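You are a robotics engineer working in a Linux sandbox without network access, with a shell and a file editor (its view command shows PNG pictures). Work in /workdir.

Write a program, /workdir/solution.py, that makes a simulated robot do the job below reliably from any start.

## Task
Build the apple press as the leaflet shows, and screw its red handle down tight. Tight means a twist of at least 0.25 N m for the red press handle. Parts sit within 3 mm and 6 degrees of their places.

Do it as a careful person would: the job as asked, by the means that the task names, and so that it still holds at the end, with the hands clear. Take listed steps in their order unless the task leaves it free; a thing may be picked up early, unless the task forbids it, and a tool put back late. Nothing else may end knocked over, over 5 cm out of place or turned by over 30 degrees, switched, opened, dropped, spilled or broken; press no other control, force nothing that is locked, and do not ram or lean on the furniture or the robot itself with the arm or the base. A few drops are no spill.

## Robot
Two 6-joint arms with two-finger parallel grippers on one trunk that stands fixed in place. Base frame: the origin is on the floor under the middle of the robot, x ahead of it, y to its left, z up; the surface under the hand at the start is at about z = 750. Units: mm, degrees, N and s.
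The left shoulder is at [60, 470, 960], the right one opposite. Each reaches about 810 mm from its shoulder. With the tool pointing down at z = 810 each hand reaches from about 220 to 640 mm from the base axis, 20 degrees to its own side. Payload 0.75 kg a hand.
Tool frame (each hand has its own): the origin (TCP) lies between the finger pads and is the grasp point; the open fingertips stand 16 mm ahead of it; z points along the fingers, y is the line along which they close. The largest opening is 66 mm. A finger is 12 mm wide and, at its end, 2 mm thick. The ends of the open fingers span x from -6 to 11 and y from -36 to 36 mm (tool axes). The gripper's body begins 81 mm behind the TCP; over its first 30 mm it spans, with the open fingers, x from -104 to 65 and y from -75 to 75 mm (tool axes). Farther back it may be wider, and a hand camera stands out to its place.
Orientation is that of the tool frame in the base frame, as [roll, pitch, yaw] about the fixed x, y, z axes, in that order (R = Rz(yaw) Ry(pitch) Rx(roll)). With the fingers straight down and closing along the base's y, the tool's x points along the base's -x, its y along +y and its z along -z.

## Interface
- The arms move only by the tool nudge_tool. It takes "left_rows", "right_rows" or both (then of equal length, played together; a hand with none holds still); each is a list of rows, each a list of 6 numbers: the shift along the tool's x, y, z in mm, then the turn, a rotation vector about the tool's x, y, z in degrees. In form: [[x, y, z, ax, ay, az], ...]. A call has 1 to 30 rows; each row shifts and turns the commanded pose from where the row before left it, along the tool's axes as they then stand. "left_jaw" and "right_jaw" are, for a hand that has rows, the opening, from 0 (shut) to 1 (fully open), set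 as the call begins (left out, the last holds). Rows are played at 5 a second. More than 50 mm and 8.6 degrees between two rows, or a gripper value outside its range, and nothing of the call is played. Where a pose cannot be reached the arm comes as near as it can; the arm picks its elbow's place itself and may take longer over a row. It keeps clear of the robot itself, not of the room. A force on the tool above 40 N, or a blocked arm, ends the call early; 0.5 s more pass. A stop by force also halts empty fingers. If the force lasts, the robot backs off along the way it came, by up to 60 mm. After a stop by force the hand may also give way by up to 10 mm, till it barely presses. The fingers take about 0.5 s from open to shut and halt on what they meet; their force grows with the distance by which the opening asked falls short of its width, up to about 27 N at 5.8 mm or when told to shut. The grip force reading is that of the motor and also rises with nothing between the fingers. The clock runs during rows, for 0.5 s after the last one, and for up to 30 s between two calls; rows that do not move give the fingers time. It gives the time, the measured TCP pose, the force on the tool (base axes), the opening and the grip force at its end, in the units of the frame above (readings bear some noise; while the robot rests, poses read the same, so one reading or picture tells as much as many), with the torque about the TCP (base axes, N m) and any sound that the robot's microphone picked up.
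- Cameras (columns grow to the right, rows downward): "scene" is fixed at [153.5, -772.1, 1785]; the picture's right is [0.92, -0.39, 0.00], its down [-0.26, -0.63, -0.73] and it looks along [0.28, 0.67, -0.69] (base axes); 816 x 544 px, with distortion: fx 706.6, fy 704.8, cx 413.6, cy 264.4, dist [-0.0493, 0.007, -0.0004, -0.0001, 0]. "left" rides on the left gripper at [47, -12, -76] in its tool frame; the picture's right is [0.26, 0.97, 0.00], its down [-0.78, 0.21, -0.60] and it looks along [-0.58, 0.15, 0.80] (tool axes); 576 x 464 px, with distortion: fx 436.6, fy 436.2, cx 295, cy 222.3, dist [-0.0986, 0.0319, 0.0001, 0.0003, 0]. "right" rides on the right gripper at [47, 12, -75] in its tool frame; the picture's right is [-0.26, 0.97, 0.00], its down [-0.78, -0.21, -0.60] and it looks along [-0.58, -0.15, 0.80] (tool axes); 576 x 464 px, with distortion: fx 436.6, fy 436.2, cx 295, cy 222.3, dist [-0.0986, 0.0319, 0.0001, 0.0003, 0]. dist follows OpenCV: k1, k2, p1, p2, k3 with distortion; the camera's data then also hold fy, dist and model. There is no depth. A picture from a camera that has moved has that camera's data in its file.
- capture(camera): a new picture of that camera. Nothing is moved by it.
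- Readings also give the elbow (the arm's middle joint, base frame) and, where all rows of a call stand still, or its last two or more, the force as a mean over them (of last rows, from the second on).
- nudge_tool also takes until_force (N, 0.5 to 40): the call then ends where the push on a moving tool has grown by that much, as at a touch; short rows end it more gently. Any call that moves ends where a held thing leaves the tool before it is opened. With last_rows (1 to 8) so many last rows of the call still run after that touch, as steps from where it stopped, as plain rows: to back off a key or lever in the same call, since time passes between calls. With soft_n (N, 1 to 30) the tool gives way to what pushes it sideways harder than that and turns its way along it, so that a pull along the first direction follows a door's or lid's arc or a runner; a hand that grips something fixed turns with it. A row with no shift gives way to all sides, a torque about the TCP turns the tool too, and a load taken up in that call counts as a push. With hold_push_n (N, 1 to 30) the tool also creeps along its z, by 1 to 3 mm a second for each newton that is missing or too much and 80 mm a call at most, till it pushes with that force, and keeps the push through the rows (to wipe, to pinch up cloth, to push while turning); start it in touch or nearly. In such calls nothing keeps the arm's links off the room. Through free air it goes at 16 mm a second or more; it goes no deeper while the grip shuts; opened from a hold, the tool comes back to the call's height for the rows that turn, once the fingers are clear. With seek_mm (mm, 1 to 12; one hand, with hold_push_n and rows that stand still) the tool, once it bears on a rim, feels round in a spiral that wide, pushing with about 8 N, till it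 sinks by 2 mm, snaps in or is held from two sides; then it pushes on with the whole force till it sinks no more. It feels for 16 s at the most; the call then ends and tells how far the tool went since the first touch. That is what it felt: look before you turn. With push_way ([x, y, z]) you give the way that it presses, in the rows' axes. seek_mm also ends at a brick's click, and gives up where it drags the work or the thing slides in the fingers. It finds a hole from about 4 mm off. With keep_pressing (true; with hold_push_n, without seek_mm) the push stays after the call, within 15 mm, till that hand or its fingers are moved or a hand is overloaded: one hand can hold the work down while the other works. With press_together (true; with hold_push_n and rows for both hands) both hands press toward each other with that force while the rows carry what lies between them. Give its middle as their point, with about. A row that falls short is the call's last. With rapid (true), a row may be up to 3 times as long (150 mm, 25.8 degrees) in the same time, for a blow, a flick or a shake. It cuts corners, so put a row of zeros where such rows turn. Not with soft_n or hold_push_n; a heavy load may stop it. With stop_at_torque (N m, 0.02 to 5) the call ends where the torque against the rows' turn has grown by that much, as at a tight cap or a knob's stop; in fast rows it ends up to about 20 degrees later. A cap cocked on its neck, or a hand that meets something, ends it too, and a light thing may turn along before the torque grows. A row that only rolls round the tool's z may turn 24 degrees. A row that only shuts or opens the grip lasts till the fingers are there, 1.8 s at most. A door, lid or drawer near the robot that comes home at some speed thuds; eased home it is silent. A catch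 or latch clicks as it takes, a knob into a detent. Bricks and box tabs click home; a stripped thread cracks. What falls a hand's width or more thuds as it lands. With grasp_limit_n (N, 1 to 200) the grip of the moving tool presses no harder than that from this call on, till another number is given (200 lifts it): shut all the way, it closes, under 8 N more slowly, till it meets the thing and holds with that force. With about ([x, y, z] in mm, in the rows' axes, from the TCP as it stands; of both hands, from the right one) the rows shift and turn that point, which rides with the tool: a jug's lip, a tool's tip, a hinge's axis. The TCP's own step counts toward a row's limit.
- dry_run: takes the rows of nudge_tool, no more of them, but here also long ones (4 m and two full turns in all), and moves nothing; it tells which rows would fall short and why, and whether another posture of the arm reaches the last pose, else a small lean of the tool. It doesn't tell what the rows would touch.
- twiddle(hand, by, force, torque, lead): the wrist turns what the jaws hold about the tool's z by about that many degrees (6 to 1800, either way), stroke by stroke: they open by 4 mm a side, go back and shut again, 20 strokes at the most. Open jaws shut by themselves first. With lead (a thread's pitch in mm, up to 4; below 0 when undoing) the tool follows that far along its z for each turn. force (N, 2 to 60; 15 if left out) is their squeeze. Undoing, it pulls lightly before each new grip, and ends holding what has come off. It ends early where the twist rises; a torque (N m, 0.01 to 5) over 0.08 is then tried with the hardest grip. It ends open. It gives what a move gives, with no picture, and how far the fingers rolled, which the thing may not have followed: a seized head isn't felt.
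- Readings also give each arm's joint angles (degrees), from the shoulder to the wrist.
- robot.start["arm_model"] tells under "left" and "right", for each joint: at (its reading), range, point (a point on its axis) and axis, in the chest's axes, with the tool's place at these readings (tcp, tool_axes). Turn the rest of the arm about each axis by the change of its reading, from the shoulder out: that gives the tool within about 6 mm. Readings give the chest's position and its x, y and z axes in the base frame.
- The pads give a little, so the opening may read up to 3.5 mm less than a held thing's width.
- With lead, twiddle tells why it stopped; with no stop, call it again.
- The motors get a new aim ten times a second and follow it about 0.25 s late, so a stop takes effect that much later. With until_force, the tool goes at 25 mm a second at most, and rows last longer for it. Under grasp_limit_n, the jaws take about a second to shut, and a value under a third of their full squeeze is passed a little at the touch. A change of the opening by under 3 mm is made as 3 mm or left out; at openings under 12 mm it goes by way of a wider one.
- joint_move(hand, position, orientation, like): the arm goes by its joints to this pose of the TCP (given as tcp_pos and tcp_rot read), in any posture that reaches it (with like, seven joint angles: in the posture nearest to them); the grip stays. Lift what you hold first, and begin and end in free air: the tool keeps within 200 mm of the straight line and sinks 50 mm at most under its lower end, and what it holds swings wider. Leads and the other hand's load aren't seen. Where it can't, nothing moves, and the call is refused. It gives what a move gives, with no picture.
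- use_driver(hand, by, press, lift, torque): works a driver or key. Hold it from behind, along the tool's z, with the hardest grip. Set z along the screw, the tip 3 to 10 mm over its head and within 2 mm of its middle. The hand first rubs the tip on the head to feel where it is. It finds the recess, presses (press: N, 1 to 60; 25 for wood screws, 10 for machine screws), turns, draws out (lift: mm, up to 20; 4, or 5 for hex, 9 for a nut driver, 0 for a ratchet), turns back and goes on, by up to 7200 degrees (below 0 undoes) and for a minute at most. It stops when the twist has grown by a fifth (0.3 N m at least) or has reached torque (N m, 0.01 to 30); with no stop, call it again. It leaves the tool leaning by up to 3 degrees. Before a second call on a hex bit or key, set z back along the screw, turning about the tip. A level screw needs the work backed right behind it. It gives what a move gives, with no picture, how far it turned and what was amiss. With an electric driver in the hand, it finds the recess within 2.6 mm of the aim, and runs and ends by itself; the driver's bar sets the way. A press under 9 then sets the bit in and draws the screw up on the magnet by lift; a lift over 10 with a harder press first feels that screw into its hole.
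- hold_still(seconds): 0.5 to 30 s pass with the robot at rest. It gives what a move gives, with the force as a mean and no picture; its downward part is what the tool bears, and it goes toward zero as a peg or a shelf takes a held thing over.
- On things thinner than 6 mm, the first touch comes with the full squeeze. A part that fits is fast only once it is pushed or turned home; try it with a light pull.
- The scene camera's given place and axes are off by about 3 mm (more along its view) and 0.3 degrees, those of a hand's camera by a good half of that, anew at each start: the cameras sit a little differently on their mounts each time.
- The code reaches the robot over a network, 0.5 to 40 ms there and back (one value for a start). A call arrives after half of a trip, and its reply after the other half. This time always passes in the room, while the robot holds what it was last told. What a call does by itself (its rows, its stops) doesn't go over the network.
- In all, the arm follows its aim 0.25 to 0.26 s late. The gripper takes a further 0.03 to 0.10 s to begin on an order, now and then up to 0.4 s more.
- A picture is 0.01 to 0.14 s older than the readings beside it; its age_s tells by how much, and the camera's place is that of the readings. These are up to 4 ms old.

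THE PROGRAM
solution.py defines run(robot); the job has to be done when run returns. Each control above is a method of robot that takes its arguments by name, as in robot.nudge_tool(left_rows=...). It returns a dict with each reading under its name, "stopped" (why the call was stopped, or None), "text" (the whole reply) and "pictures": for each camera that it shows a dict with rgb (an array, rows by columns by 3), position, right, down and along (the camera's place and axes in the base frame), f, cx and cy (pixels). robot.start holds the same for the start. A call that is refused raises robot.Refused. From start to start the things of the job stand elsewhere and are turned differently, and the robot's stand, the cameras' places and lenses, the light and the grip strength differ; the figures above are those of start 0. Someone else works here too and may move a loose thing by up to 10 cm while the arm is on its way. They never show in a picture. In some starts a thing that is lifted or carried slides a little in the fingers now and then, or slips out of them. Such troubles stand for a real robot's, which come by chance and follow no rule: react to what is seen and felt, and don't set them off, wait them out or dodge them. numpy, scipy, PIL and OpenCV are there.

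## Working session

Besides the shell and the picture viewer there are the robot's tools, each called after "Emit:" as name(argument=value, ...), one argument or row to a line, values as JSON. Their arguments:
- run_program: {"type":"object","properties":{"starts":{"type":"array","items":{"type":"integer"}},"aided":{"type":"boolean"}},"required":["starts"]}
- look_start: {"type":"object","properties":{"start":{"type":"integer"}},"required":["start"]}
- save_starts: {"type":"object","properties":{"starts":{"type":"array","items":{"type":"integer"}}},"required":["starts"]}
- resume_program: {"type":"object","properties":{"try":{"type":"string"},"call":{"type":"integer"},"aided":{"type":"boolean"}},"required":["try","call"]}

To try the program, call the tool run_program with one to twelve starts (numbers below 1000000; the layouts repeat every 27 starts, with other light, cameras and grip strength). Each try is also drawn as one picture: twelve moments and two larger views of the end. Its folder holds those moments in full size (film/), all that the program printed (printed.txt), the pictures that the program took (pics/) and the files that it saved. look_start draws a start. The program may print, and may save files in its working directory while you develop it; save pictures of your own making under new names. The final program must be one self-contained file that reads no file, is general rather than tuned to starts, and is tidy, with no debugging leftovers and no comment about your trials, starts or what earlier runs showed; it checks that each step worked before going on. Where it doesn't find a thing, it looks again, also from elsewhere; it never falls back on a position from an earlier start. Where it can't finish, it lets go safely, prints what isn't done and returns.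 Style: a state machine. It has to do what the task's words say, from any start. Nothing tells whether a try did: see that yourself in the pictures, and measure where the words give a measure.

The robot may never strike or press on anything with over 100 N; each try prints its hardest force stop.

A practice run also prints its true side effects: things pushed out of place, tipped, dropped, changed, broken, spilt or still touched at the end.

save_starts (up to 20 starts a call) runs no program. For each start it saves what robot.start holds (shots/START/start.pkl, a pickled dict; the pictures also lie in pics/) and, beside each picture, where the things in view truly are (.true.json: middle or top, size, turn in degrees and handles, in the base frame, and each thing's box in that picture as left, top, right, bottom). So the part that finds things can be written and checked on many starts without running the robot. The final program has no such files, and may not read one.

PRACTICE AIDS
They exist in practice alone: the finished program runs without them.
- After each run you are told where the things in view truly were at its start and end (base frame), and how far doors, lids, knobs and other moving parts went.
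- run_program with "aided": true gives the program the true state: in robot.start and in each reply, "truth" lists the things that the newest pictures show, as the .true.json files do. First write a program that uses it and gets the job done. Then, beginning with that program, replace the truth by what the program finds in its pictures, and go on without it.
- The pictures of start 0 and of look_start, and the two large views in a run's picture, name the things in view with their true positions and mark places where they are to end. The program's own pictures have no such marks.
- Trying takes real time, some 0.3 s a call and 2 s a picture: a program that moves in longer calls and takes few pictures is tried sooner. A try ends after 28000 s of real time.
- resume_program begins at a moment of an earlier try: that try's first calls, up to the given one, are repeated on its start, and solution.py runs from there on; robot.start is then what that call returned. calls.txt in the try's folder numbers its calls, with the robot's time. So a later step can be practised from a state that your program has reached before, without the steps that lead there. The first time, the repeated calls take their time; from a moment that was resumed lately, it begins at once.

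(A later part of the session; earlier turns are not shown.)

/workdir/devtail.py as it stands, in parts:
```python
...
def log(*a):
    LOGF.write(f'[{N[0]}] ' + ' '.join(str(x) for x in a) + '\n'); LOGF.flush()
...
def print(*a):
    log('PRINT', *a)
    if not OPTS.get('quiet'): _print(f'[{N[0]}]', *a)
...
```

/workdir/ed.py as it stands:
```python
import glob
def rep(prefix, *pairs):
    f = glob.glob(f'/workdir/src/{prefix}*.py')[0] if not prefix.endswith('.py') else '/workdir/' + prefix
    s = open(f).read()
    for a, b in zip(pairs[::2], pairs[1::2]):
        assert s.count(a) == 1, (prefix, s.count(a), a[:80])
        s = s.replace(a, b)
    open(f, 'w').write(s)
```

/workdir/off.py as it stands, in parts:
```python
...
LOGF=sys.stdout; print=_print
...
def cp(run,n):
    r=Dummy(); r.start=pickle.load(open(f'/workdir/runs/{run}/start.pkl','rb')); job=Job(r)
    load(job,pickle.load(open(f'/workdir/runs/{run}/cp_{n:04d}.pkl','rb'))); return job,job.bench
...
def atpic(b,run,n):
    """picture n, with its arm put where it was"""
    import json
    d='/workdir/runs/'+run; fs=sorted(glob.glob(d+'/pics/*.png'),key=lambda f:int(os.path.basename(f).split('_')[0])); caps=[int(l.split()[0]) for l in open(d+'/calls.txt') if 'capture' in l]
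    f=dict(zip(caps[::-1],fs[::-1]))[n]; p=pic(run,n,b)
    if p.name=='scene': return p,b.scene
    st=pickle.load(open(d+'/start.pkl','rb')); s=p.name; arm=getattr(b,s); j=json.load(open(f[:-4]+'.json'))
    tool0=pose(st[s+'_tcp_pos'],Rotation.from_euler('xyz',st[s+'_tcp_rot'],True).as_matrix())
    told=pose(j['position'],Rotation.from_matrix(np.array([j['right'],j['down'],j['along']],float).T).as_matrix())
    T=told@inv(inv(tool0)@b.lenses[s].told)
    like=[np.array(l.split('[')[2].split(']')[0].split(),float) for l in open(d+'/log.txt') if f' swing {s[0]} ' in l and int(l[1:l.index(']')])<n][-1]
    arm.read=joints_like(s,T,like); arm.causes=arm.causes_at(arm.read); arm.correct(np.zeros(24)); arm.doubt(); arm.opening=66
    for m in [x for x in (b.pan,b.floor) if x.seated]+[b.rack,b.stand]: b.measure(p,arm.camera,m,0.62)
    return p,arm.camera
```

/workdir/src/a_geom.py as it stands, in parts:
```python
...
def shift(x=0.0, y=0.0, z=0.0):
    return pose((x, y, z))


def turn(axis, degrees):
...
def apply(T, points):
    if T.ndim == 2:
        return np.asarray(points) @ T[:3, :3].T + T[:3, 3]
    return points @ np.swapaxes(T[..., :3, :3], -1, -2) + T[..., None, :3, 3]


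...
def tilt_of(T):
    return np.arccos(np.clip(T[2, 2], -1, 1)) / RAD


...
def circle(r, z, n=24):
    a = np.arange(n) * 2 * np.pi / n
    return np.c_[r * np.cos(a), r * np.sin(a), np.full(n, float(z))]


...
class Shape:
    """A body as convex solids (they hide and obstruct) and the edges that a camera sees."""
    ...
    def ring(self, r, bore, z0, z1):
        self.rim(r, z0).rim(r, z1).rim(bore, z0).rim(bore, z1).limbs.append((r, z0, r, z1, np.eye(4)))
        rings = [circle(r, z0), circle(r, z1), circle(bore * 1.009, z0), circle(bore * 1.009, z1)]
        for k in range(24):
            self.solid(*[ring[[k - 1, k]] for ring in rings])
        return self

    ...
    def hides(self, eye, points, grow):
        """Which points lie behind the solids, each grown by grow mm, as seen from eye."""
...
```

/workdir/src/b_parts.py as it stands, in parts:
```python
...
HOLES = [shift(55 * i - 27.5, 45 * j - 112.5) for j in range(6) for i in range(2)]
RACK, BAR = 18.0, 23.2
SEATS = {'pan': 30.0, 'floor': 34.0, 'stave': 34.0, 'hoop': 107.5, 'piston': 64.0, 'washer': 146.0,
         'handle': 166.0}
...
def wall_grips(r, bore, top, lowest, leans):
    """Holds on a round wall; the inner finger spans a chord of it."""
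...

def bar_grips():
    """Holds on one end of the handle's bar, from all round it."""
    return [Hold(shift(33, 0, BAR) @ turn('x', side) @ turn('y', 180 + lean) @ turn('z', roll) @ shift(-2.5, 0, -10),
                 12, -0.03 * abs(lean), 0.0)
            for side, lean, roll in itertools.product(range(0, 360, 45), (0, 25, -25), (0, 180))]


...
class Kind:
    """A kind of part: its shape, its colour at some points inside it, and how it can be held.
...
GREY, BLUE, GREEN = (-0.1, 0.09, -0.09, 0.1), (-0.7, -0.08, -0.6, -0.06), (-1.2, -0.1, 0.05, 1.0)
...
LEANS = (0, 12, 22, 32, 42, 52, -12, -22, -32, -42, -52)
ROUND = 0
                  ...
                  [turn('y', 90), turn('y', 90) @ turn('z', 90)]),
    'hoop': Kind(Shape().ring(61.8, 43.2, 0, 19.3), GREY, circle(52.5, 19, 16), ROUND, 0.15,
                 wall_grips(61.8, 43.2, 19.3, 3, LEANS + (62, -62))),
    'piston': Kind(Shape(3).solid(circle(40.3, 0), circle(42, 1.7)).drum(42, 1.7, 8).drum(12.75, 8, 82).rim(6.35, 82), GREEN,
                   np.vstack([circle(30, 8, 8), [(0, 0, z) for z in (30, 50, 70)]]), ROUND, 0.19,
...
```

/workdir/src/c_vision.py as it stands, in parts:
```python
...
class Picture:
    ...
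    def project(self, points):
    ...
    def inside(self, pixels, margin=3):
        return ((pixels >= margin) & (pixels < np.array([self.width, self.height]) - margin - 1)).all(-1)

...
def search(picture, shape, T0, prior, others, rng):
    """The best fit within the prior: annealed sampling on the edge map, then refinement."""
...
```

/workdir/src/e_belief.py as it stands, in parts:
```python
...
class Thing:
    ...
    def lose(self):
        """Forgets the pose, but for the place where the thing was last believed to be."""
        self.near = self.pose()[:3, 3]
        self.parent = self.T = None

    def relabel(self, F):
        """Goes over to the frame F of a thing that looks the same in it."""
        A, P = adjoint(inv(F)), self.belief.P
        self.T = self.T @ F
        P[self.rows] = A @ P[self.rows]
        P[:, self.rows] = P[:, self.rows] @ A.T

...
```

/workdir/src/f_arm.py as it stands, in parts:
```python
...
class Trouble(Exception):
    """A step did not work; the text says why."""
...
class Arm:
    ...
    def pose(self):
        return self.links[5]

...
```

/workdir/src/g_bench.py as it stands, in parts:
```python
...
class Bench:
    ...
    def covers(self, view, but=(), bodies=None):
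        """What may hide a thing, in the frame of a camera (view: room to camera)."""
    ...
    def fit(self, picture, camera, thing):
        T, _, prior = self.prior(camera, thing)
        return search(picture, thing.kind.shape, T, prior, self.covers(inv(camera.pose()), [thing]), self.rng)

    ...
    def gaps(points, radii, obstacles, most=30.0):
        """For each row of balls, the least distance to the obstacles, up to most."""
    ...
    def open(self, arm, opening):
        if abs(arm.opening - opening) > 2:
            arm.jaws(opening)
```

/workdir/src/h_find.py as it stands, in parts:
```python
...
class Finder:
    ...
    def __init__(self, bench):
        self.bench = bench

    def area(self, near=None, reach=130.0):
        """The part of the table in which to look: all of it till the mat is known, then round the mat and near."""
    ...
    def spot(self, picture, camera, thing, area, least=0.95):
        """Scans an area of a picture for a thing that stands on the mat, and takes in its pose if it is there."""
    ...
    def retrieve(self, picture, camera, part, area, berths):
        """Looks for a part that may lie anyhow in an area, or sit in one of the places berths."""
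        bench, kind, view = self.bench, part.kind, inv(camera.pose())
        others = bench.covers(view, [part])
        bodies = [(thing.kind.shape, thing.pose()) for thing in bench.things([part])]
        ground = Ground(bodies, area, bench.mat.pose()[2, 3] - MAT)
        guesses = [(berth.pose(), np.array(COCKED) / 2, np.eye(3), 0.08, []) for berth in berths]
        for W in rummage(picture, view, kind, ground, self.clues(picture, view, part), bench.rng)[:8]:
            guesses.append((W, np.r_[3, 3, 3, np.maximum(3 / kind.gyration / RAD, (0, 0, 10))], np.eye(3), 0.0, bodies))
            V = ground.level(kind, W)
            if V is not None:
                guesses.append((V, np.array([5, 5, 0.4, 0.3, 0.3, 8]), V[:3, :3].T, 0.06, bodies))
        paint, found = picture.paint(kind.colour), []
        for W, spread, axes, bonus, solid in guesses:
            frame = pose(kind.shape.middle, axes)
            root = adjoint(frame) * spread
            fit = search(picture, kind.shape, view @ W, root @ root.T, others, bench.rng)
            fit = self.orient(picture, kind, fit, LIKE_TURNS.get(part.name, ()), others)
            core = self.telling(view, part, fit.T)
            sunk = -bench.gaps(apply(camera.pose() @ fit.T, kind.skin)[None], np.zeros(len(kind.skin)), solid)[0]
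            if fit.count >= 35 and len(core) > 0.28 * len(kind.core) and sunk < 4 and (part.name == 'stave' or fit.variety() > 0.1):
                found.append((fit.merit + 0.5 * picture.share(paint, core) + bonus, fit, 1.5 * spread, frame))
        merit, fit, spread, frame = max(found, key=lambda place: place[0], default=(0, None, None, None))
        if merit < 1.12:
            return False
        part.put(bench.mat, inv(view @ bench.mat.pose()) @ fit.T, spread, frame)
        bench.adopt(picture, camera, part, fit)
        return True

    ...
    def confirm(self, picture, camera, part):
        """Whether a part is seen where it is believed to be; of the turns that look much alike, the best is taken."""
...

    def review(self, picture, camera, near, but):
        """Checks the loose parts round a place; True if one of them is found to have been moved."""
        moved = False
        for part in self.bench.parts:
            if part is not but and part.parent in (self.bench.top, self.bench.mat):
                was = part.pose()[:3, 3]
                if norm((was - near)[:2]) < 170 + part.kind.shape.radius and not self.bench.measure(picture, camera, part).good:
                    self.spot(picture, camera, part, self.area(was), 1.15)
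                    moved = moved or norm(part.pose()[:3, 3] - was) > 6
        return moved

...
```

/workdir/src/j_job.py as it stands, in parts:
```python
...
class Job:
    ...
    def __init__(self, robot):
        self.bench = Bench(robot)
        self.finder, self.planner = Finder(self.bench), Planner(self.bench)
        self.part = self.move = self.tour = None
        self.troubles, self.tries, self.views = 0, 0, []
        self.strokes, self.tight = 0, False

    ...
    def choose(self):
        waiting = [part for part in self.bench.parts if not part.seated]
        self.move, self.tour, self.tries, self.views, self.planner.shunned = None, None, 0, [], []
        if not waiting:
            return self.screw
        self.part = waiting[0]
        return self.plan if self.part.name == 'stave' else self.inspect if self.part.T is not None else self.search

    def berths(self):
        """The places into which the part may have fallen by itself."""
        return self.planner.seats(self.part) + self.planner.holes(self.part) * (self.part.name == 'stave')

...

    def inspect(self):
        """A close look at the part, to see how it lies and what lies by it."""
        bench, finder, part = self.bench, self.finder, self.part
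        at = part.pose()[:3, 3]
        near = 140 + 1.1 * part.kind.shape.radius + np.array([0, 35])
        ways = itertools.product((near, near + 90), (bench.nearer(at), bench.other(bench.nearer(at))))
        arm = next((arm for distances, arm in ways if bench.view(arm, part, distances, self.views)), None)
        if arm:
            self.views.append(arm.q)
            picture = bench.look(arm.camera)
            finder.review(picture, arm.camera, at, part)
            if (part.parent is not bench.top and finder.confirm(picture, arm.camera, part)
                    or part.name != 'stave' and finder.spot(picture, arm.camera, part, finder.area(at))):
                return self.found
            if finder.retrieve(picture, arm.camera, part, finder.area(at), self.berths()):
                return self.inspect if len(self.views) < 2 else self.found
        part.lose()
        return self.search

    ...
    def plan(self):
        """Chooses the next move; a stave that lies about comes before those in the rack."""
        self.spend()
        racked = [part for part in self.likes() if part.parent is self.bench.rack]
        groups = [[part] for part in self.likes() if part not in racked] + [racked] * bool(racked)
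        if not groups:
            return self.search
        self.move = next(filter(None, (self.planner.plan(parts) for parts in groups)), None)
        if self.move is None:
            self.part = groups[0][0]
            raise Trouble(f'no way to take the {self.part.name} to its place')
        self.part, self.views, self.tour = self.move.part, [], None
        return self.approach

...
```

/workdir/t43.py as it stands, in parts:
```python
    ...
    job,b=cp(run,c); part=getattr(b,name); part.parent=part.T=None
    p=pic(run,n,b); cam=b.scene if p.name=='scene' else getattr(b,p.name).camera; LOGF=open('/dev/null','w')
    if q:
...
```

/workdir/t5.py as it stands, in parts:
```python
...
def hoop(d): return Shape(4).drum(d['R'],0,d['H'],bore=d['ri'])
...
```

```bash
cd /workdir && cat > e1.py <<'E'
from ed import rep
rep('b', '''def bar_grips():''', '''def hoop_grips(leans, frames=(np.eye(4),)):
    return [hold._replace(T=F @ hold.T) for F in frames for hold in wall_grips(61.8, 43.2, HOOP, 3, leans)]


def bar_grips():''',
'''RACK, BAR = 18.0, 23.2
''', '''RACK, HOOP, BAR = 18.0, 19.3, 23.2
HOOP_OVER = shift(z=HOOP) @ turn('x', 180)
''',
'''    'hoop': Kind(Shape().ring(61.8, 43.2, 0, 19.3), GREY, circle(52.5, 19, 16), ROUND, 0.15,
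                 wall_grips(61.8, 43.2, 19.3, 3, LEANS + (62, -62))),
''', '''    'hoop': Kind(Shape().ring(61.8, 43.2, 0, HOOP), GREY, circle(52.5, 19, 16), ROUND, 0.15, hoop_grips(LEANS + (62, -62)), 15,
                 hoop_grips((54, 64, -54, -64), (np.eye(4), HOOP_OVER)), [turn('y', 90)]),
''')
rep('h', '''    def review(self, picture''', '''    def tell_faces(self, picture, camera, hoop):
        """Sets right which way up the hoop is: its top is plain, its underside an open channel with edges in it."""
        view = inv(camera.pose())
        eye = inv(view @ hoop.pose())[:3, 3]
        spokes = apply(view @ hoop.pose(), np.vstack([circle(r, HOOP * (eye[2] > 0), 36) for r in np.arange(48, 57.1, 0.5)]))
        pixels = picture.project(spokes)
        seen = picture.inside(pixels)
        for shape, T, _ in self.bench.covers(view, [hoop]):
            seen &= ~shape.hides(inv(T)[:3, 3], apply(inv(T), spokes), 2.0)
        u, v = np.where(seen, pixels.T + 0.5, 0).astype(int)
        edged = (picture.gaps[:, v, u].min(axis=0) == 0).reshape(-1, 36).any(axis=0)[seen.reshape(-1, 36).all(axis=0)]
        self.dbg = (edged.mean(), len(edged), eye[2] / norm(eye))
        if len(edged) > 11 and abs(eye[2]) > 0.45 * norm(eye) and (edged.mean() > 0.5) == (eye[2] > 0):
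            hoop.relabel(HOOP_OVER)

    def dismiss(self, part):
        """Takes what was seen for something else, until the search has come to its end."""
        self.dismissed.append(apply(part.pose(), part.kind.shape.middle))
        part.lose()

    def review(self, picture''',
'''        self.bench = bench

    def area''', '''        self.bench, self.dismissed = bench, []

    def area''',
'''            if fit.count >= 35 and len(core)''', '''            if any(norm(apply(camera.pose() @ fit.T, kind.shape.middle) - place) < 20 for place in self.dismissed):
                continue
            if fit.count >= 35 and len(core)''')
rep('j', '''    def inspect(self):''', '''    def inspect(self):''',
'''            if (part.parent is not bench.top and finder.confirm(picture, arm.camera, part)
                    or part.name != 'stave' and finder.spot(picture, arm.camera, part, finder.area(at))):
                return self.found
            if finder.retrieve(picture, arm.camera, part, finder.area(at), self.berths()):
                return self.inspect if len(self.views) < 2 else self.found
''', '''            sure = (part.parent is not bench.top and finder.confirm(picture, arm.camera, part)
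                    or part.name != 'stave' and finder.spot(picture, arm.camera, part, finder.area(at)))
            if sure or finder.retrieve(picture, arm.camera, part, finder.area(at), self.berths()):
                if part is bench.hoop:
                    finder.tell_faces(picture, arm.camera, part)
                return self.found if sure or len(self.views) > 1 else self.inspect
''',
'''        self.tour = None
        raise Trouble(f'the {part.name} is not found')''', '''        self.tour, finder.dismissed = None, []
        raise Trouble(f'the {part.name} is not found')''',
'''        self.move, self.tour, self.tries, self.views, self.planner.shunned = None, None, 0, [], []
''', '''        self.move, self.tour, self.tries = None, None, 0
        self.views, self.planner.shunned, self.finder.dismissed = [], [], []
''',
'''            self.part = groups[0][0]
''', '''            self.part = groups[0][0]
            if self.part.parent is self.bench.mat and 8 < self.tries < 12:
                self.finder.dismiss(self.part)
''')
E
PYTHONPATH=/workdir python3 e1.py; cat > t45.py <<'E'
from off import *
import re
for d in sorted(glob.glob('/workdir/runs/025_start*')):
    run=d.split('/')[-1]
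    if run.endswith('89'): continue
    L=open(d+'/log.txt').read().split('\n'); cps=sorted(int(f[-8:-4]) for f in glob.glob(d+'/cp_*.pkl')); out=[]
    for i,l in enumerate(L):
        if re.search(r'(found [lr] hoop|see [lr] hoop.*OK)',l) and '== found' in L[i+1]+L[i+2]:
            n=int(l[1:l.index(']')]); c=[x for x in cps if x<n][-1]
            job,b=cp(run,c); so=sys.stdout; LOGF=open('/dev/null','w'); globals()['LOGF']=LOGF
            import off; off.LOGF=LOGF
            p,cam=atpic(b,run,n)
            if b.hoop.T is None: continue
            f=job.finder; ok=f.spot(p,cam,b.hoop,f.area(b.hoop.pose()[:3,3]))
            if ok: f.tell_faces(p,cam,b.hoop); out.append(f'{n}:{f.dbg[0]:.2f}/{f.dbg[1]}/{f.dbg[2]:.2f}/{tilt_of(b.hoop.pose()):.0f}')
    print(run,*out)
E
python3 t45.py
```

```text
025_start79 654:0.00/36/0.81/0 684:0.83/36/0.80/180 871:0.61/31/0.58/180 945:0.70/33/0.59/180
025_start80 677:0.00/36/0.78/0 702:0.92/36/0.83/180 889:0.76/34/0.34/0 969:0.88/34/0.44/0
025_start81 684:0.00/36/0.79/0 715:0.00/36/0.67/0
025_start82 274:0.00/28/0.68/0 586:0.00/36/0.81/0 607:0.00/36/0.81/0 627:0.00/36/0.67/0
025_start83 633:0.00/36/0.77/0
025_start84 853:0.00/36/0.76/0
025_start85 602:0.00/36/0.65/0
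025_start86 627:0.14/36/0.77/0
025_start87 706:0.00/36/0.79/0 738:1.00/34/0.07/46 748:0.92/36/0.09/57 750:1.00/36/-0.00/58 752:0.36/36/0.00/58 755:1.00/14/-0.00/48 759:1.00/28/0.07/56 762:1.00/17/-0.00/49 766:1.00/34/0.07/56 769:1.00/13/-0.00/51 773:1.00/14/0.08/53 776:1.00/23/-0.00/51 780:1.00/36/0.05/24
025_start88 769:0.00/36/0.77/0 793:0.00/36/0.75/0
025_start90 697:0.00/36/0.92/0
```

```bash
cd /workdir && tar czf bak/src_$(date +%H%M).tgz src devtail.py && ls bak | tail -5 && wc -l src/*.py devtail.py && grep -n "dbg" -r src devtail.py; cat mk.sh; cat off.py
```

```text
src_0200.tgz
src_0330.tgz
src_0520.tgz
src_0602.tgz
src_1026.tgz
   233 src/a_geom.py
   175 src/b_parts.py
   308 src/c_vision.py
   113 src/d_kinematics.py
    85 src/e_belief.py
   236 src/f_arm.py
   380 src/g_bench.py
   235 src/h_find.py
   262 src/i_plan.py
   496 src/j_job.py
     5 src/z_run.py
   157 devtail.py
  2685 total
src/h_find.py:151:        self.dbg = (edged.mean(), len(edged), eye[2] / norm(eye))
#!/bin/bash
# mk.sh "ARGS1" "ARGS2" ... : mock runs, two at a time, short output
printf '%s\n' "$@" | OMP_NUM_THREADS=1 OPENBLAS_NUM_THREADS=1 xargs -P2 -I{} sh -c 'timeout 270 python3 -u /workdir/mock.py {} 2>&1 | grep -v "^ *[\^~]*$" | awk "!s[\$0]++" | cut -c1-120 | head -24'
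"""offline: job,b=cp(RUN,N) loads a checkpoint; the robot is a dummy"""
import glob,pickle,sys,io
for f in sorted(glob.glob('/workdir/src/*.py')): exec(compile(open(f).read(),f,'exec'))
OPTS={}; exec(compile(open('/workdir/devtail.py').read(),'devtail','exec'))
LOGF=sys.stdout; print=_print
import os; os.makedirs('/tmp/off',exist_ok=True); os.chdir('/tmp/off')
class Dummy:
    class Refused(Exception): pass
def cp(run,n):
    r=Dummy(); r.start=pickle.load(open(f'/workdir/runs/{run}/start.pkl','rb')); job=Job(r)
    load(job,pickle.load(open(f'/workdir/runs/{run}/cp_{n:04d}.pkl','rb'))); return job,job.bench
def pic(run,n,b=None):
    d='/workdir/runs/'+run; fs=sorted(glob.glob(d+'/pics/*.png'),key=lambda f:int(os.path.basename(f).split('_')[0])); caps=[int(l.split()[0]) for l in open(d+'/calls.txt') if 'capture' in l]
    f=dict(zip(caps[::-1],fs[::-1]))[n]; name=f[:-4].split('_')[-1]; data=dict(pickle.load(open(d+'/start.pkl','rb'))['pictures'][name],rgb=cv2.imread(f)[...,::-1])
    p=Picture(data); p.name=name
    if b: p.cast=b.casts[name]
    return p
def setq(arm,q): arm.read=np.array(q,float)-(arm.q-arm.read); arm.causes=arm.causes_at(arm.read); arm.correct(np.zeros(24))
def atpic(b,run,n):
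    """picture n, with its arm put where it was"""
    import json
    d='/workdir/runs/'+run; fs=sorted(glob.glob(d+'/pics/*.png'),key=lambda f:int(os.path.basename(f).split('_')[0])); caps=[int(l.split()[0]) for l in open(d+'/calls.txt') if 'capture' in l]
    f=dict(zip(caps[::-1],fs[::-1]))[n]; p=pic(run,n,b)
    if p.name=='scene': return p,b.scene
    st=pickle.load(open(d+'/start.pkl','rb')); s=p.name; arm=getattr(b,s); j=json.load(open(f[:-4]+'.json'))
    tool0=pose(st[s+'_tcp_pos'],Rotation.from_euler('xyz',st[s+'_tcp_rot'],True).as_matrix())
    told=pose(j['position'],Rotation.from_matrix(np.array([j['right'],j['down'],j['along']],float).T).as_matrix())
    T=told@inv(inv(tool0)@b.lenses[s].told)
    like=[np.array(l.split('[')[2].split(']')[0].split(),float) for l in open(d+'/log.txt') if f' swing {s[0]} ' in l and int(l[1:l.index(']')])<n][-1]
    arm.read=joints_like(s,T,like); arm.causes=arm.causes_at(arm.read); arm.correct(np.zeros(24)); arm.doubt(); arm.opening=66
    for m in [x for x in (b.pan,b.floor) if x.seated]+[b.rack,b.stand]: b.measure(p,arm.camera,m,0.62)
    return p,arm.camera
```

```bash
cd /workdir && cat src/j_job.py
```

```text
# ---------------------------------------------------------------- the job

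IN_HAND = (1.4, 0.4, 1.6, 0.7, 2.5, 0.7)
SLID = (5.0, 0.5, 6.0, 0.5, 10.0, 0.5)
TRIES, STROKES = 24, 24
OVER_BAR, SHORT, STROKE_END, TWIST = 42.0, 30.0, 120.0, 0.62


class Job:
    """A state machine: each state is a method that does one step, checks it and gives the next state."""

    def __init__(self, robot):
        self.bench = Bench(robot)
        self.finder, self.planner = Finder(self.bench), Planner(self.bench)
        self.part = self.move = self.tour = None
        self.troubles, self.tries, self.views = 0, 0, []
        self.strokes, self.tight = 0, False

    def run(self, state):
        while state:
            try:
                state = self.step(state)
            except Exception as trouble:
                print(f'{state.__name__}: {trouble}')
                self.troubles += 1
                self.tries += 1
                state = self.recover if self.tries < TRIES else self.give_up if self.tries < TRIES + 4 else None
        undone = [part.name for part in self.bench.parts if not part.seated]
        if undone:
            print('Not in place: ' + ', '.join(undone) + '.')
        print('The press is built and its handle is tight.' if self.tight else 'The handle is not screwed tight.')

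    def step(self, state):
        return state()

    # ------------------------------------------------------------ getting to know the table

    def survey(self):
        bench, finder = self.bench, self.finder
        fixed = [bench.stand, bench.mat, bench.rack]
        for picture, camera in finder.tour():
            for thing in fixed + bench.parts:
                if thing.T is None and thing.name != 'stave':
                    finder.spot(picture, camera, thing, finder.area(), 0.95 if camera is bench.scene else 1.2)
            if all(thing.T is not None for thing in fixed):
                return self.calibrate
        raise Trouble('the stand, the mat or the rack is not found')

    def calibrate(self):
        """Each hand looks at the fixed things from several sides, which shows its joints' errors."""
        bench = self.bench
        for arm in bench.arms:
            earlier = []
            for mark in (bench.stand, bench.rack) * 2 + (bench.stand,):
                if bench.view(arm, mark, (240, 300, 370), earlier):
                    bench.look(arm.camera)
                    earlier.append(arm.q)
        return self.choose

    # ------------------------------------------------------------ one part after the other

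    def choose(self):
        waiting = [part for part in self.bench.parts if not part.seated]
        self.move, self.tour, self.tries = None, None, 0
        self.views, self.planner.shunned, self.finder.dismissed = [], [], []
        if not waiting:
            return self.screw
        self.part = waiting[0]
        return self.plan if self.part.name == 'stave' else self.inspect if self.part.T is not None else self.search

    def berths(self):
        """The places into which the part may have fallen by itself."""
        return self.planner.seats(self.part) + self.planner.holes(self.part) * (self.part.name == 'stave')

    def book(self, place):
        """Notes that the part is in a place, and gives the next state."""
        if self.part.name == 'stave' and place.parent is not self.bench.mat:
            self.part.put(place.parent, place.T, IN_SLOT)
        self.part.seated = place.final
        return self.choose if place.final else self.plan

    def inspect(self):
        """A close look at the part, to see how it lies and what lies by it."""
        bench, finder, part = self.bench, self.finder, self.part
        at = part.pose()[:3, 3]
        near = 140 + 1.1 * part.kind.shape.radius + np.array([0, 35])
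        ways = itertools.product((near, near + 90), (bench.nearer(at), bench.other(bench.nearer(at))))
        arm = next((arm for distances, arm in ways if bench.view(arm, part, distances, self.views)), None)
        if arm:
            self.views.append(arm.q)
            picture = bench.look(arm.camera)
            finder.review(picture, arm.camera, at, part)
            sure = (part.parent is not bench.top and finder.confirm(picture, arm.camera, part)
                    or part.name != 'stave' and finder.spot(picture, arm.camera, part, finder.area(at)))
            if sure or finder.retrieve(picture, arm.camera, part, finder.area(at), self.berths()):
                if part is bench.hoop:
                    finder.tell_faces(picture, arm.camera, part)
                return self.found if sure or len(self.views) > 1 else self.inspect
        part.lose()
        return self.search

    def found(self):
        return next((self.book(berth) for berth in self.berths() if berth.holds(self.part)), self.plan)

    def search(self):
        """Looks on for a part whose place is not known; a stave that is not found soon is left till the last."""
        finder, part = self.finder, self.part
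        self.spend()
        self.tour, self.views = self.tour or finder.tour(part.near), []
        for looks, (picture, camera) in enumerate(self.tour):
            if (finder.retrieve(picture, camera, part, finder.area(finder.focus(camera), 220), self.berths())
                    or part.name != 'stave' and finder.spot(picture, camera, part, finder.area(), 1.05)):
                return self.inspect
            if looks > 5 and self.likes():
                return self.plan
        self.tour, finder.dismissed = None, []
        raise Trouble(f'the {part.name} is not found')

    def spend(self):
        """Counts a try at the present part."""
        self.tries += 1
        if self.tries >= TRIES:
            raise Trouble(f'too many tries at the {self.part.name}')

    def likes(self):
        """The parts of the present kind that wait in a known place."""
        return [part for part in self.bench.parts if part.name == self.part.name and not part.seated and part.T is not None]

    def plan(self):
        """Chooses the next move; a stave that lies about comes before those in the rack."""
        self.spend()
        racked = [part for part in self.likes() if part.parent is self.bench.rack]
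        groups = [[part] for part in self.likes() if part not in racked] + [racked] * bool(racked)
        if not groups:
            return self.search
        self.move = next(filter(None, (self.planner.plan(parts) for parts in groups)), None)
        if self.move is None:
            self.part = groups[0][0]
            if self.part.parent is self.bench.mat and 8 < self.tries < 12:
                self.finder.dismiss(self.part)
            raise Trouble(f'no way to take the {self.part.name} to its place')
        self.part, self.views, self.tour = self.move.part, [], None
        return self.approach

    def approach(self):
        """Takes the hand over the part for a last look at it."""
        bench, finder, move = self.bench, self.finder, self.move
        arm, part = move.arm, move.part
        at = part.pose()[:3, 3]
        hover = joints_like(arm.side, part.pose() @ move.grasp @ shift(z=-BACK_OFF), move.pick_posture)
        wide = bench.clearance(arm, hover[None], bench.obstacles(), WIDEST)[0] > 8
        way = np.linspace(move.pick_posture, move.place_posture, 6)
        bench.visit(arm, hover, WIDEST if wide else move.opening, way)
        picture = bench.look(arm.camera)
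        if not bench.measure(picture, arm.camera, part).good:
            raise Trouble(f'the {part.name} is not where it was')
        return self.plan if finder.review(picture, arm.camera, at, part) else self.grasp

    def take(self, opening):
        """Goes in with the jaws this wide, and shuts them on the part."""
        move = self.move
        arm, part = move.arm, move.part
        tool = part.pose() @ move.grasp
        self.bench.open(arm, opening)
        arm.settle(tool @ shift(z=-BACK_OFF), tool @ shift(z=-22), within=2.5)
        arm.settle(tool, within=1.3)
        arm.jaws(0)
        if not move.width - 4.5 < arm.opening < move.width + 3 or arm.opening < 0.6:
            arm.jaws(opening)
            raise Trouble(f'the fingers missed the {part.name}')
        part.put(arm, inv(move.grasp), self.play(IN_HAND), move.grasp)
        arm.held, move.width = part, arm.opening
        return tool

    def grasp(self):
        """Takes the part and lifts it; from under the pan or its spout it is first drawn out."""
        bench, arm, part = self.bench, self.move.arm, self.part
        way = bench.way_out(part, LIFT)
        tool = pose(way) @ self.take(self.move.opening)
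        self.shift_held(*[tool] * bool(way.any()), shift(z=LIFT) @ tool)
        return self.carry

    def play(self, spread):
        """How loosely a part sits in the fingers: the farther off its middle it is held, the more it droops."""
        droop = 0.08 * abs(inv(self.move.grasp)[1, 3]) + 1.0 * (self.part.name != 'stave')
        return np.add(spread, (0, 0, 0, droop, droop / 3, droop / 3))

    def tool(self, height, offset=np.eye(4)):
        """The tool's pose that puts the held part this high over its place."""
        return self.move.place.pose() @ shift(z=height) @ offset @ self.move.place.rest @ inv(self.part.T)

    def hover(self, height, within):
        self.move.arm.settle(self.tool(height), within=within, point=self.part.T[:3, 3])

    def height(self):
        return self.move.place.offset(self.part)[2, 3]

    def holding(self):
        return self.move.arm.opening > max(0.5 * self.move.width, self.move.width - 5)

    def shift_held(self, *targets, **options):
        stopped = self.move.arm.glide(*targets, step=7, **options)
        if not self.holding():
            raise Trouble(f'the {self.part.name} has left the fingers')
        if stopped:
            raise Trouble(f'the {self.part.name} has met something')

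    def postures(self, *heights):
        return [joints_like(self.move.arm.side, self.tool(height), self.move.place_posture) for height in heights]

    def carry(self):
        """Takes the part over its place."""
        over, down = self.postures(self.move.place.rise, self.move.drop)
        self.bench.travel(self.move.arm, over, [down])
        if not self.holding():
            raise Trouble(f'the {self.part.name} has left the fingers')
        return self.post

    def post(self):
        """Takes the other hand to where it can watch the part go down."""
        bench, arm, place = self.bench, self.move.arm, self.move.place
        heights = (place.rise, place.gates[-1] + 8, self.move.drop)
        postures = self.postures(*heights)
        cases = [(self.part, place.pose() @ shift(z=height) @ place.rest, arm.bodies(q)) for height, q in zip(heights[:2], postures)]
        cases.append((place.parent, place.parent.pose(), arm.bodies(postures[0])))
        leaving = joints_like(arm.side, self.tool(0) @ shift(z=-BACK_OFF), postures[2])
        q = bench.viewpoint(bench.other(arm), cases[:2 + (place.parent is not bench.mat)], (200, 250, 310, 380),
                            arm.bodies(postures[2]) + arm.bodies(leaving, WIDEST), self.views)
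        if q is None:
            raise Trouble(f'no view of the held {self.part.name}')
        self.views.append(q)
        bench.visit(bench.other(arm), q)
        return self.lower if self.move.stalls else self.align

    def watch(self):
        """Measures the held part with the other hand's camera and, if that shows little of it, with the hand's own.

        Gives the other hand's picture, or None if the part is not seen.
        """
        bench, part, arm = self.bench, self.part, self.move.arm
        pictures, seen = [], 0
        for camera in [bench.other(arm).camera] + [arm.camera] * int(arm.opening > 15):
            if seen < 65:
                pictures.append(bench.look(camera))
                fit = bench.track(pictures[-1], camera, part, self.play(SLID), inv(part.T), 24)
                seen += fit.count * fit.good
        return pictures[0] if seen else None

    def align(self):
        """Sees how the part sits in the fingers, and that its place is still free."""
        bench, move = self.bench, self.move
        picture = self.watch()
        if picture is None:
            raise Trouble(f'the held {self.part.name} is not seen')
        slid = twist(self.part.T @ move.grasp)
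        crowded = not move.place.final and self.finder.review(picture, bench.other(move.arm).camera,
                                                              move.place.pose()[:3, 3], self.part)
        if crowded or norm(slid[:3]) > 5 or norm(slid[3:]) > 8:
            return self.redirect
        self.hover(move.place.rise, 2.0)
        return self.lower

    def redirect(self):
        """Finds the way on for the part as it now sits in the fingers: as before or, after many tries, aside."""
        place = self.move.place
        self.spend()
        again = [place] * (len(self.views) < 4 and self.planner.free(self.part, place))
        onward = self.planner.onward(self.move, again) or self.planner.aside(self.move)
        if onward is None:
            raise Trouble(f'no place for the held {self.part.name}')
        if onward.place.final != place.final:
            self.views = []
        self.move = onward
        return self.carry

    def sink(self, height, push=0.0):
        """Lowers the part in stages, the first a short one; False where the hand is held up."""
        for stage in np.r_[np.arange(self.height() - 12, height + 9, -30), height]:
            for _ in range(2):
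                self.shift_held(self.tool(stage), push=push * (stage == height), free=stage > self.move.drop)
                if self.height() < stage + 4:
                    break
            else:
                return False
        return True

    def wiggle(self, height):
        """Works the part about a little under a light push; True once it has gone down."""
        for reach in (1.5, 3.0):
            level = self.height() - 5
            self.shift_held(*[self.tool(level, small(np.r_[reach * c, reach * s, 0, reach * s / 2, -reach * c / 2, reach * c * s * 2]))
                              for c, s, _ in circle(1, 0, 8)], free=False)
            if self.height() < level + 2 and self.sink(height, 3):
                return True
        return False

    def lower(self):
        """One leg down: lines the part up at a gate, and lowers it to the next or into its place."""
        move, height = self.move, self.height()
        gates = [gate for gate in move.place.gates if gate < height + 22]
        if not gates or move.stalls and gates[0] < height:
            gates.insert(0, height + 5)
        goal = gates[1] + 6 if gates[1:] else move.drop
        self.hover(gates[0], 0.9)
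        if move.stalls and self.watch():
            self.hover(gates[0], 0.9)
        down = self.sink(goal, 3 * (not gates[1:])) or self.wiggle(goal)
        may_pivot = norm(move.grasp[:2, 3]) > 30 and move.place.final
        if (gates[1:] or may_pivot or not down) and self.watch():
            down = self.height() < goal + 4 + 4 * len(gates[1:]) and tilt_of(move.place.offset(self.part)) < 6
        if not down:
            raise Trouble(f'the {self.part.name} is held up {self.height():.0f} mm over its place')
        move.stalls = 0
        return self.lower if gates[1:] else self.release

    def release(self):
        move = self.move
        arm = move.arm
        arm.glide(arm.pose(), free=False)
        arm.jaws(release_opening(move.width + 1))
        arm.held = None
        self.part.put(move.place.parent, move.place.T @ move.place.rest, (0.8, 0.8, 3, 1.2, 1.2, 2))
        arm.glide(arm.pose() @ shift(z=-BACK_OFF), step=6)
        return self.check

    def check(self):
        """Looks whether the part is in its place; from elsewhere too, if it does not seem so."""
        bench, part, place = self.bench, self.part, self.move.place
        arm, self.views = bench.other(self.move.arm), []
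        for attempt in range(3):
            if attempt:
                part.put(place.parent, place.T, (1, 1, 5, 3, 3, 3))
                bench.park(bench.other(arm))
                bench.view(arm, part, (200, 250, 310), self.views)
            self.views.append(arm.q)
            good = bench.track(bench.look(arm.camera), arm.camera, part, COCKED).good
            if good and place.holds(part):
                return self.book(place)
            if not place.final:
                return self.inspect
            arm = bench.other(arm) if attempt else arm
        off = place.offset(part)
        if good and norm(off[:2, 3]) < 6 and self.tries < TRIES / 2:
            return self.reseat
        if good and norm(off[:3, 3]) < 6:
            return self.book(place)
        raise Trouble(f'the {part.name} is not in its place')

    def reseat(self):
        """Takes hold of a part that has not gone all the way down, to work it home."""
        move = self.move
        self.spend()
        opening = release_opening(move.width + 3)
        hover = self.part.pose() @ move.grasp @ shift(z=-BACK_OFF)
        self.bench.visit(move.arm, joints_like(move.arm.side, hover, move.place_posture), opening)
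        self.take(opening)
        self.views, move.stalls = [], 1
        return self.post

    # ------------------------------------------------------------ the handle

    def fork(self):
        """The tool's pose, unrolled, with its open fingers astride the handle; it leans only as far as it must."""
        left = self.bench.left
        at = apply(self.bench.handle.pose(), (0, 0, BAR))
        out = at - SHOULDERS['left']
        for lean in range(0, 31, 2):
            F = pose(at) @ turn('z', np.arctan2(out[1], out[0]) / RAD) @ turn('y', 180 - lean)
            F = F @ shift(z=35 * np.sin(lean * RAD) - 2)
            if left.slack(joints_for('left', np.array([F, F @ shift(z=-OVER_BAR)]), False)).min() > 14 - lean / 3:
                return F
        raise Trouble('the handle is out of reach')

    def astride(self, F):
        """The roll at which the fingers can go down on both sides of the bar, a little short of it."""
        x, y, _ = self.bench.handle.pose()[:3, 0] @ F[:3, :3]
        return wrap(np.arctan2(y, x) / RAD + 60 - SHORT - STROKE_END + 160, 180) + STROKE_END - 160

    def rolled(self, F):
        return yaw_of(inv(F) @ self.bench.left.pose())

    def gap(self):
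        """Looks at the handle; gives its height over the washer."""
        bench = self.bench
        if not any([bench.measure(bench.look(arm.camera), arm.camera, bench.handle, 0.6, 30).good for arm in bench.arms]):
            raise Trouble('the handle is not seen on the spindle')
        return (inv(bench.stand.pose()) @ bench.handle.pose())[2, 3] - SCREWED

    def screw(self):
        """Takes the open hand over the handle."""
        bench = self.bench
        F = self.fork()
        bench.visit(bench.left, joints_for('left', F @ turn('z', self.astride(F)) @ shift(z=-OVER_BAR), False))
        return self.stroke

    def stroke(self):
        """Half a turn: the fingers go down astride the bar and push it round; near the end, step by step."""
        bench, arm, handle = self.bench, self.bench.left, self.bench.handle
        gap, F = self.gap(), self.fork()
        self.strokes += 1
        if self.strokes > STROKES:
            self.tries = TRIES
            raise Trouble('the handle does not go down')
        start = at = self.rolled(F) + wrap(self.astride(F) - self.rolled(F), 180)
        arm.settle(F @ turn('z', at) @ shift(z=-OVER_BAR), F @ turn('z', at), within=2)
        borne = 0.0
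        while at < STROKE_END and borne < TWIST:
            step = 3 if borne > 0.2 else 12 if gap < 1.8 else 360
            at, before = min(at + step, STROKE_END), at
            borne = arm.roll(F, before, at, stop_at_torque=1.5 * TWIST)
        at = self.rolled(F)
        turned = max(0, at - start - SHORT)
        T = inv(bench.stand.pose()) @ handle.pose()
        handle.put(bench.stand, shift(z=T[2, 3] - PITCH * turned / 360) @ turn('z', yaw_of(T) - turned), (0.3, 0.3, 0.6, 1, 1, 8))
        arm.glide(F @ turn('z', at - SHORT), F @ turn('z', at - SHORT) @ shift(z=-OVER_BAR))
        if borne >= TWIST:
            return self.finish
        F = self.fork()
        arm.roll(F @ shift(z=-OVER_BAR), at - SHORT, self.astride(F))
        return self.stroke

    def finish(self):
        gap = self.gap()
        if gap > 2.5:
            raise Trouble(f'the handle is stiff {gap:.0f} mm over the washer')
        self.tight = True
        return self.withdraw

    def withdraw(self):
        for arm in self.bench.arms:
            self.bench.park(arm)
        return None

    # ------------------------------------------------------------ when a step has not worked

    def back_off(self, arm):
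        """Draws an empty hand back along its fingers, if it is close to something."""
        if self.bench.clearance(arm, arm.q[None], self.bench.obstacles())[0] < 10:
            arm.glide(arm.pose() @ shift(z=-BACK_OFF), step=6)

    def recover(self):
        """Gets the hands free, and goes on from what is known now."""
        bench, part = self.bench, self.part
        if self.tight:
            return self.withdraw
        if part is None:
            return self.survey
        if self.move and self.move.arm.held:
            return self.persist
        self.views = []
        if self.move:
            self.planner.shunned.append(self.move.pick_posture)
        for arm in bench.arms:
            self.back_off(arm)
        if part.seated:
            part.loosen((0, 0, 1, 0, 0, 30))
            return self.screw
        return self.inspect if part.T is not None else self.search

    def persist(self):
        """Goes on after a trouble with the part in hand: by where it is, and by whether it is still held."""
        move, part = self.move, self.part
        arm, place = move.arm, move.place
        arm.jaws(0)
        off, height = place.offset(part), self.height()
        in_line = norm(off[:2, 3]) < 10 and height < place.gates[0] + 6
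        if not self.holding():
            if in_line and height < move.drop + 6:
                return self.release
            arm.held, self.views, self.tour = None, [], None
            part.lose()
            arm.glide(arm.pose() @ shift(z=-BACK_OFF), step=6)
            return self.search
        part.loosen(self.play(IN_HAND), inv(part.T))
        if in_line:
            move.stalls += 1
            if move.stalls < 3:
                return self.lower
            if part.name != 'stave' and height < place.gates[0] - 12:
                return self.release
            self.shift_held(shift(z=place.rise - height) @ arm.pose())
        return self.redirect

    def give_up(self):
        """Puts down what is held, as low over a free place as can be, and withdraws."""
        move = self.move
        if move and move.arm.held and self.holding():
            self.move = self.planner.aside(move) or move
            self.carry()
            self.sink(self.move.drop)
            self.release()
        for arm in self.bench.arms:
            self.back_off(arm)
        return self.withdraw
```

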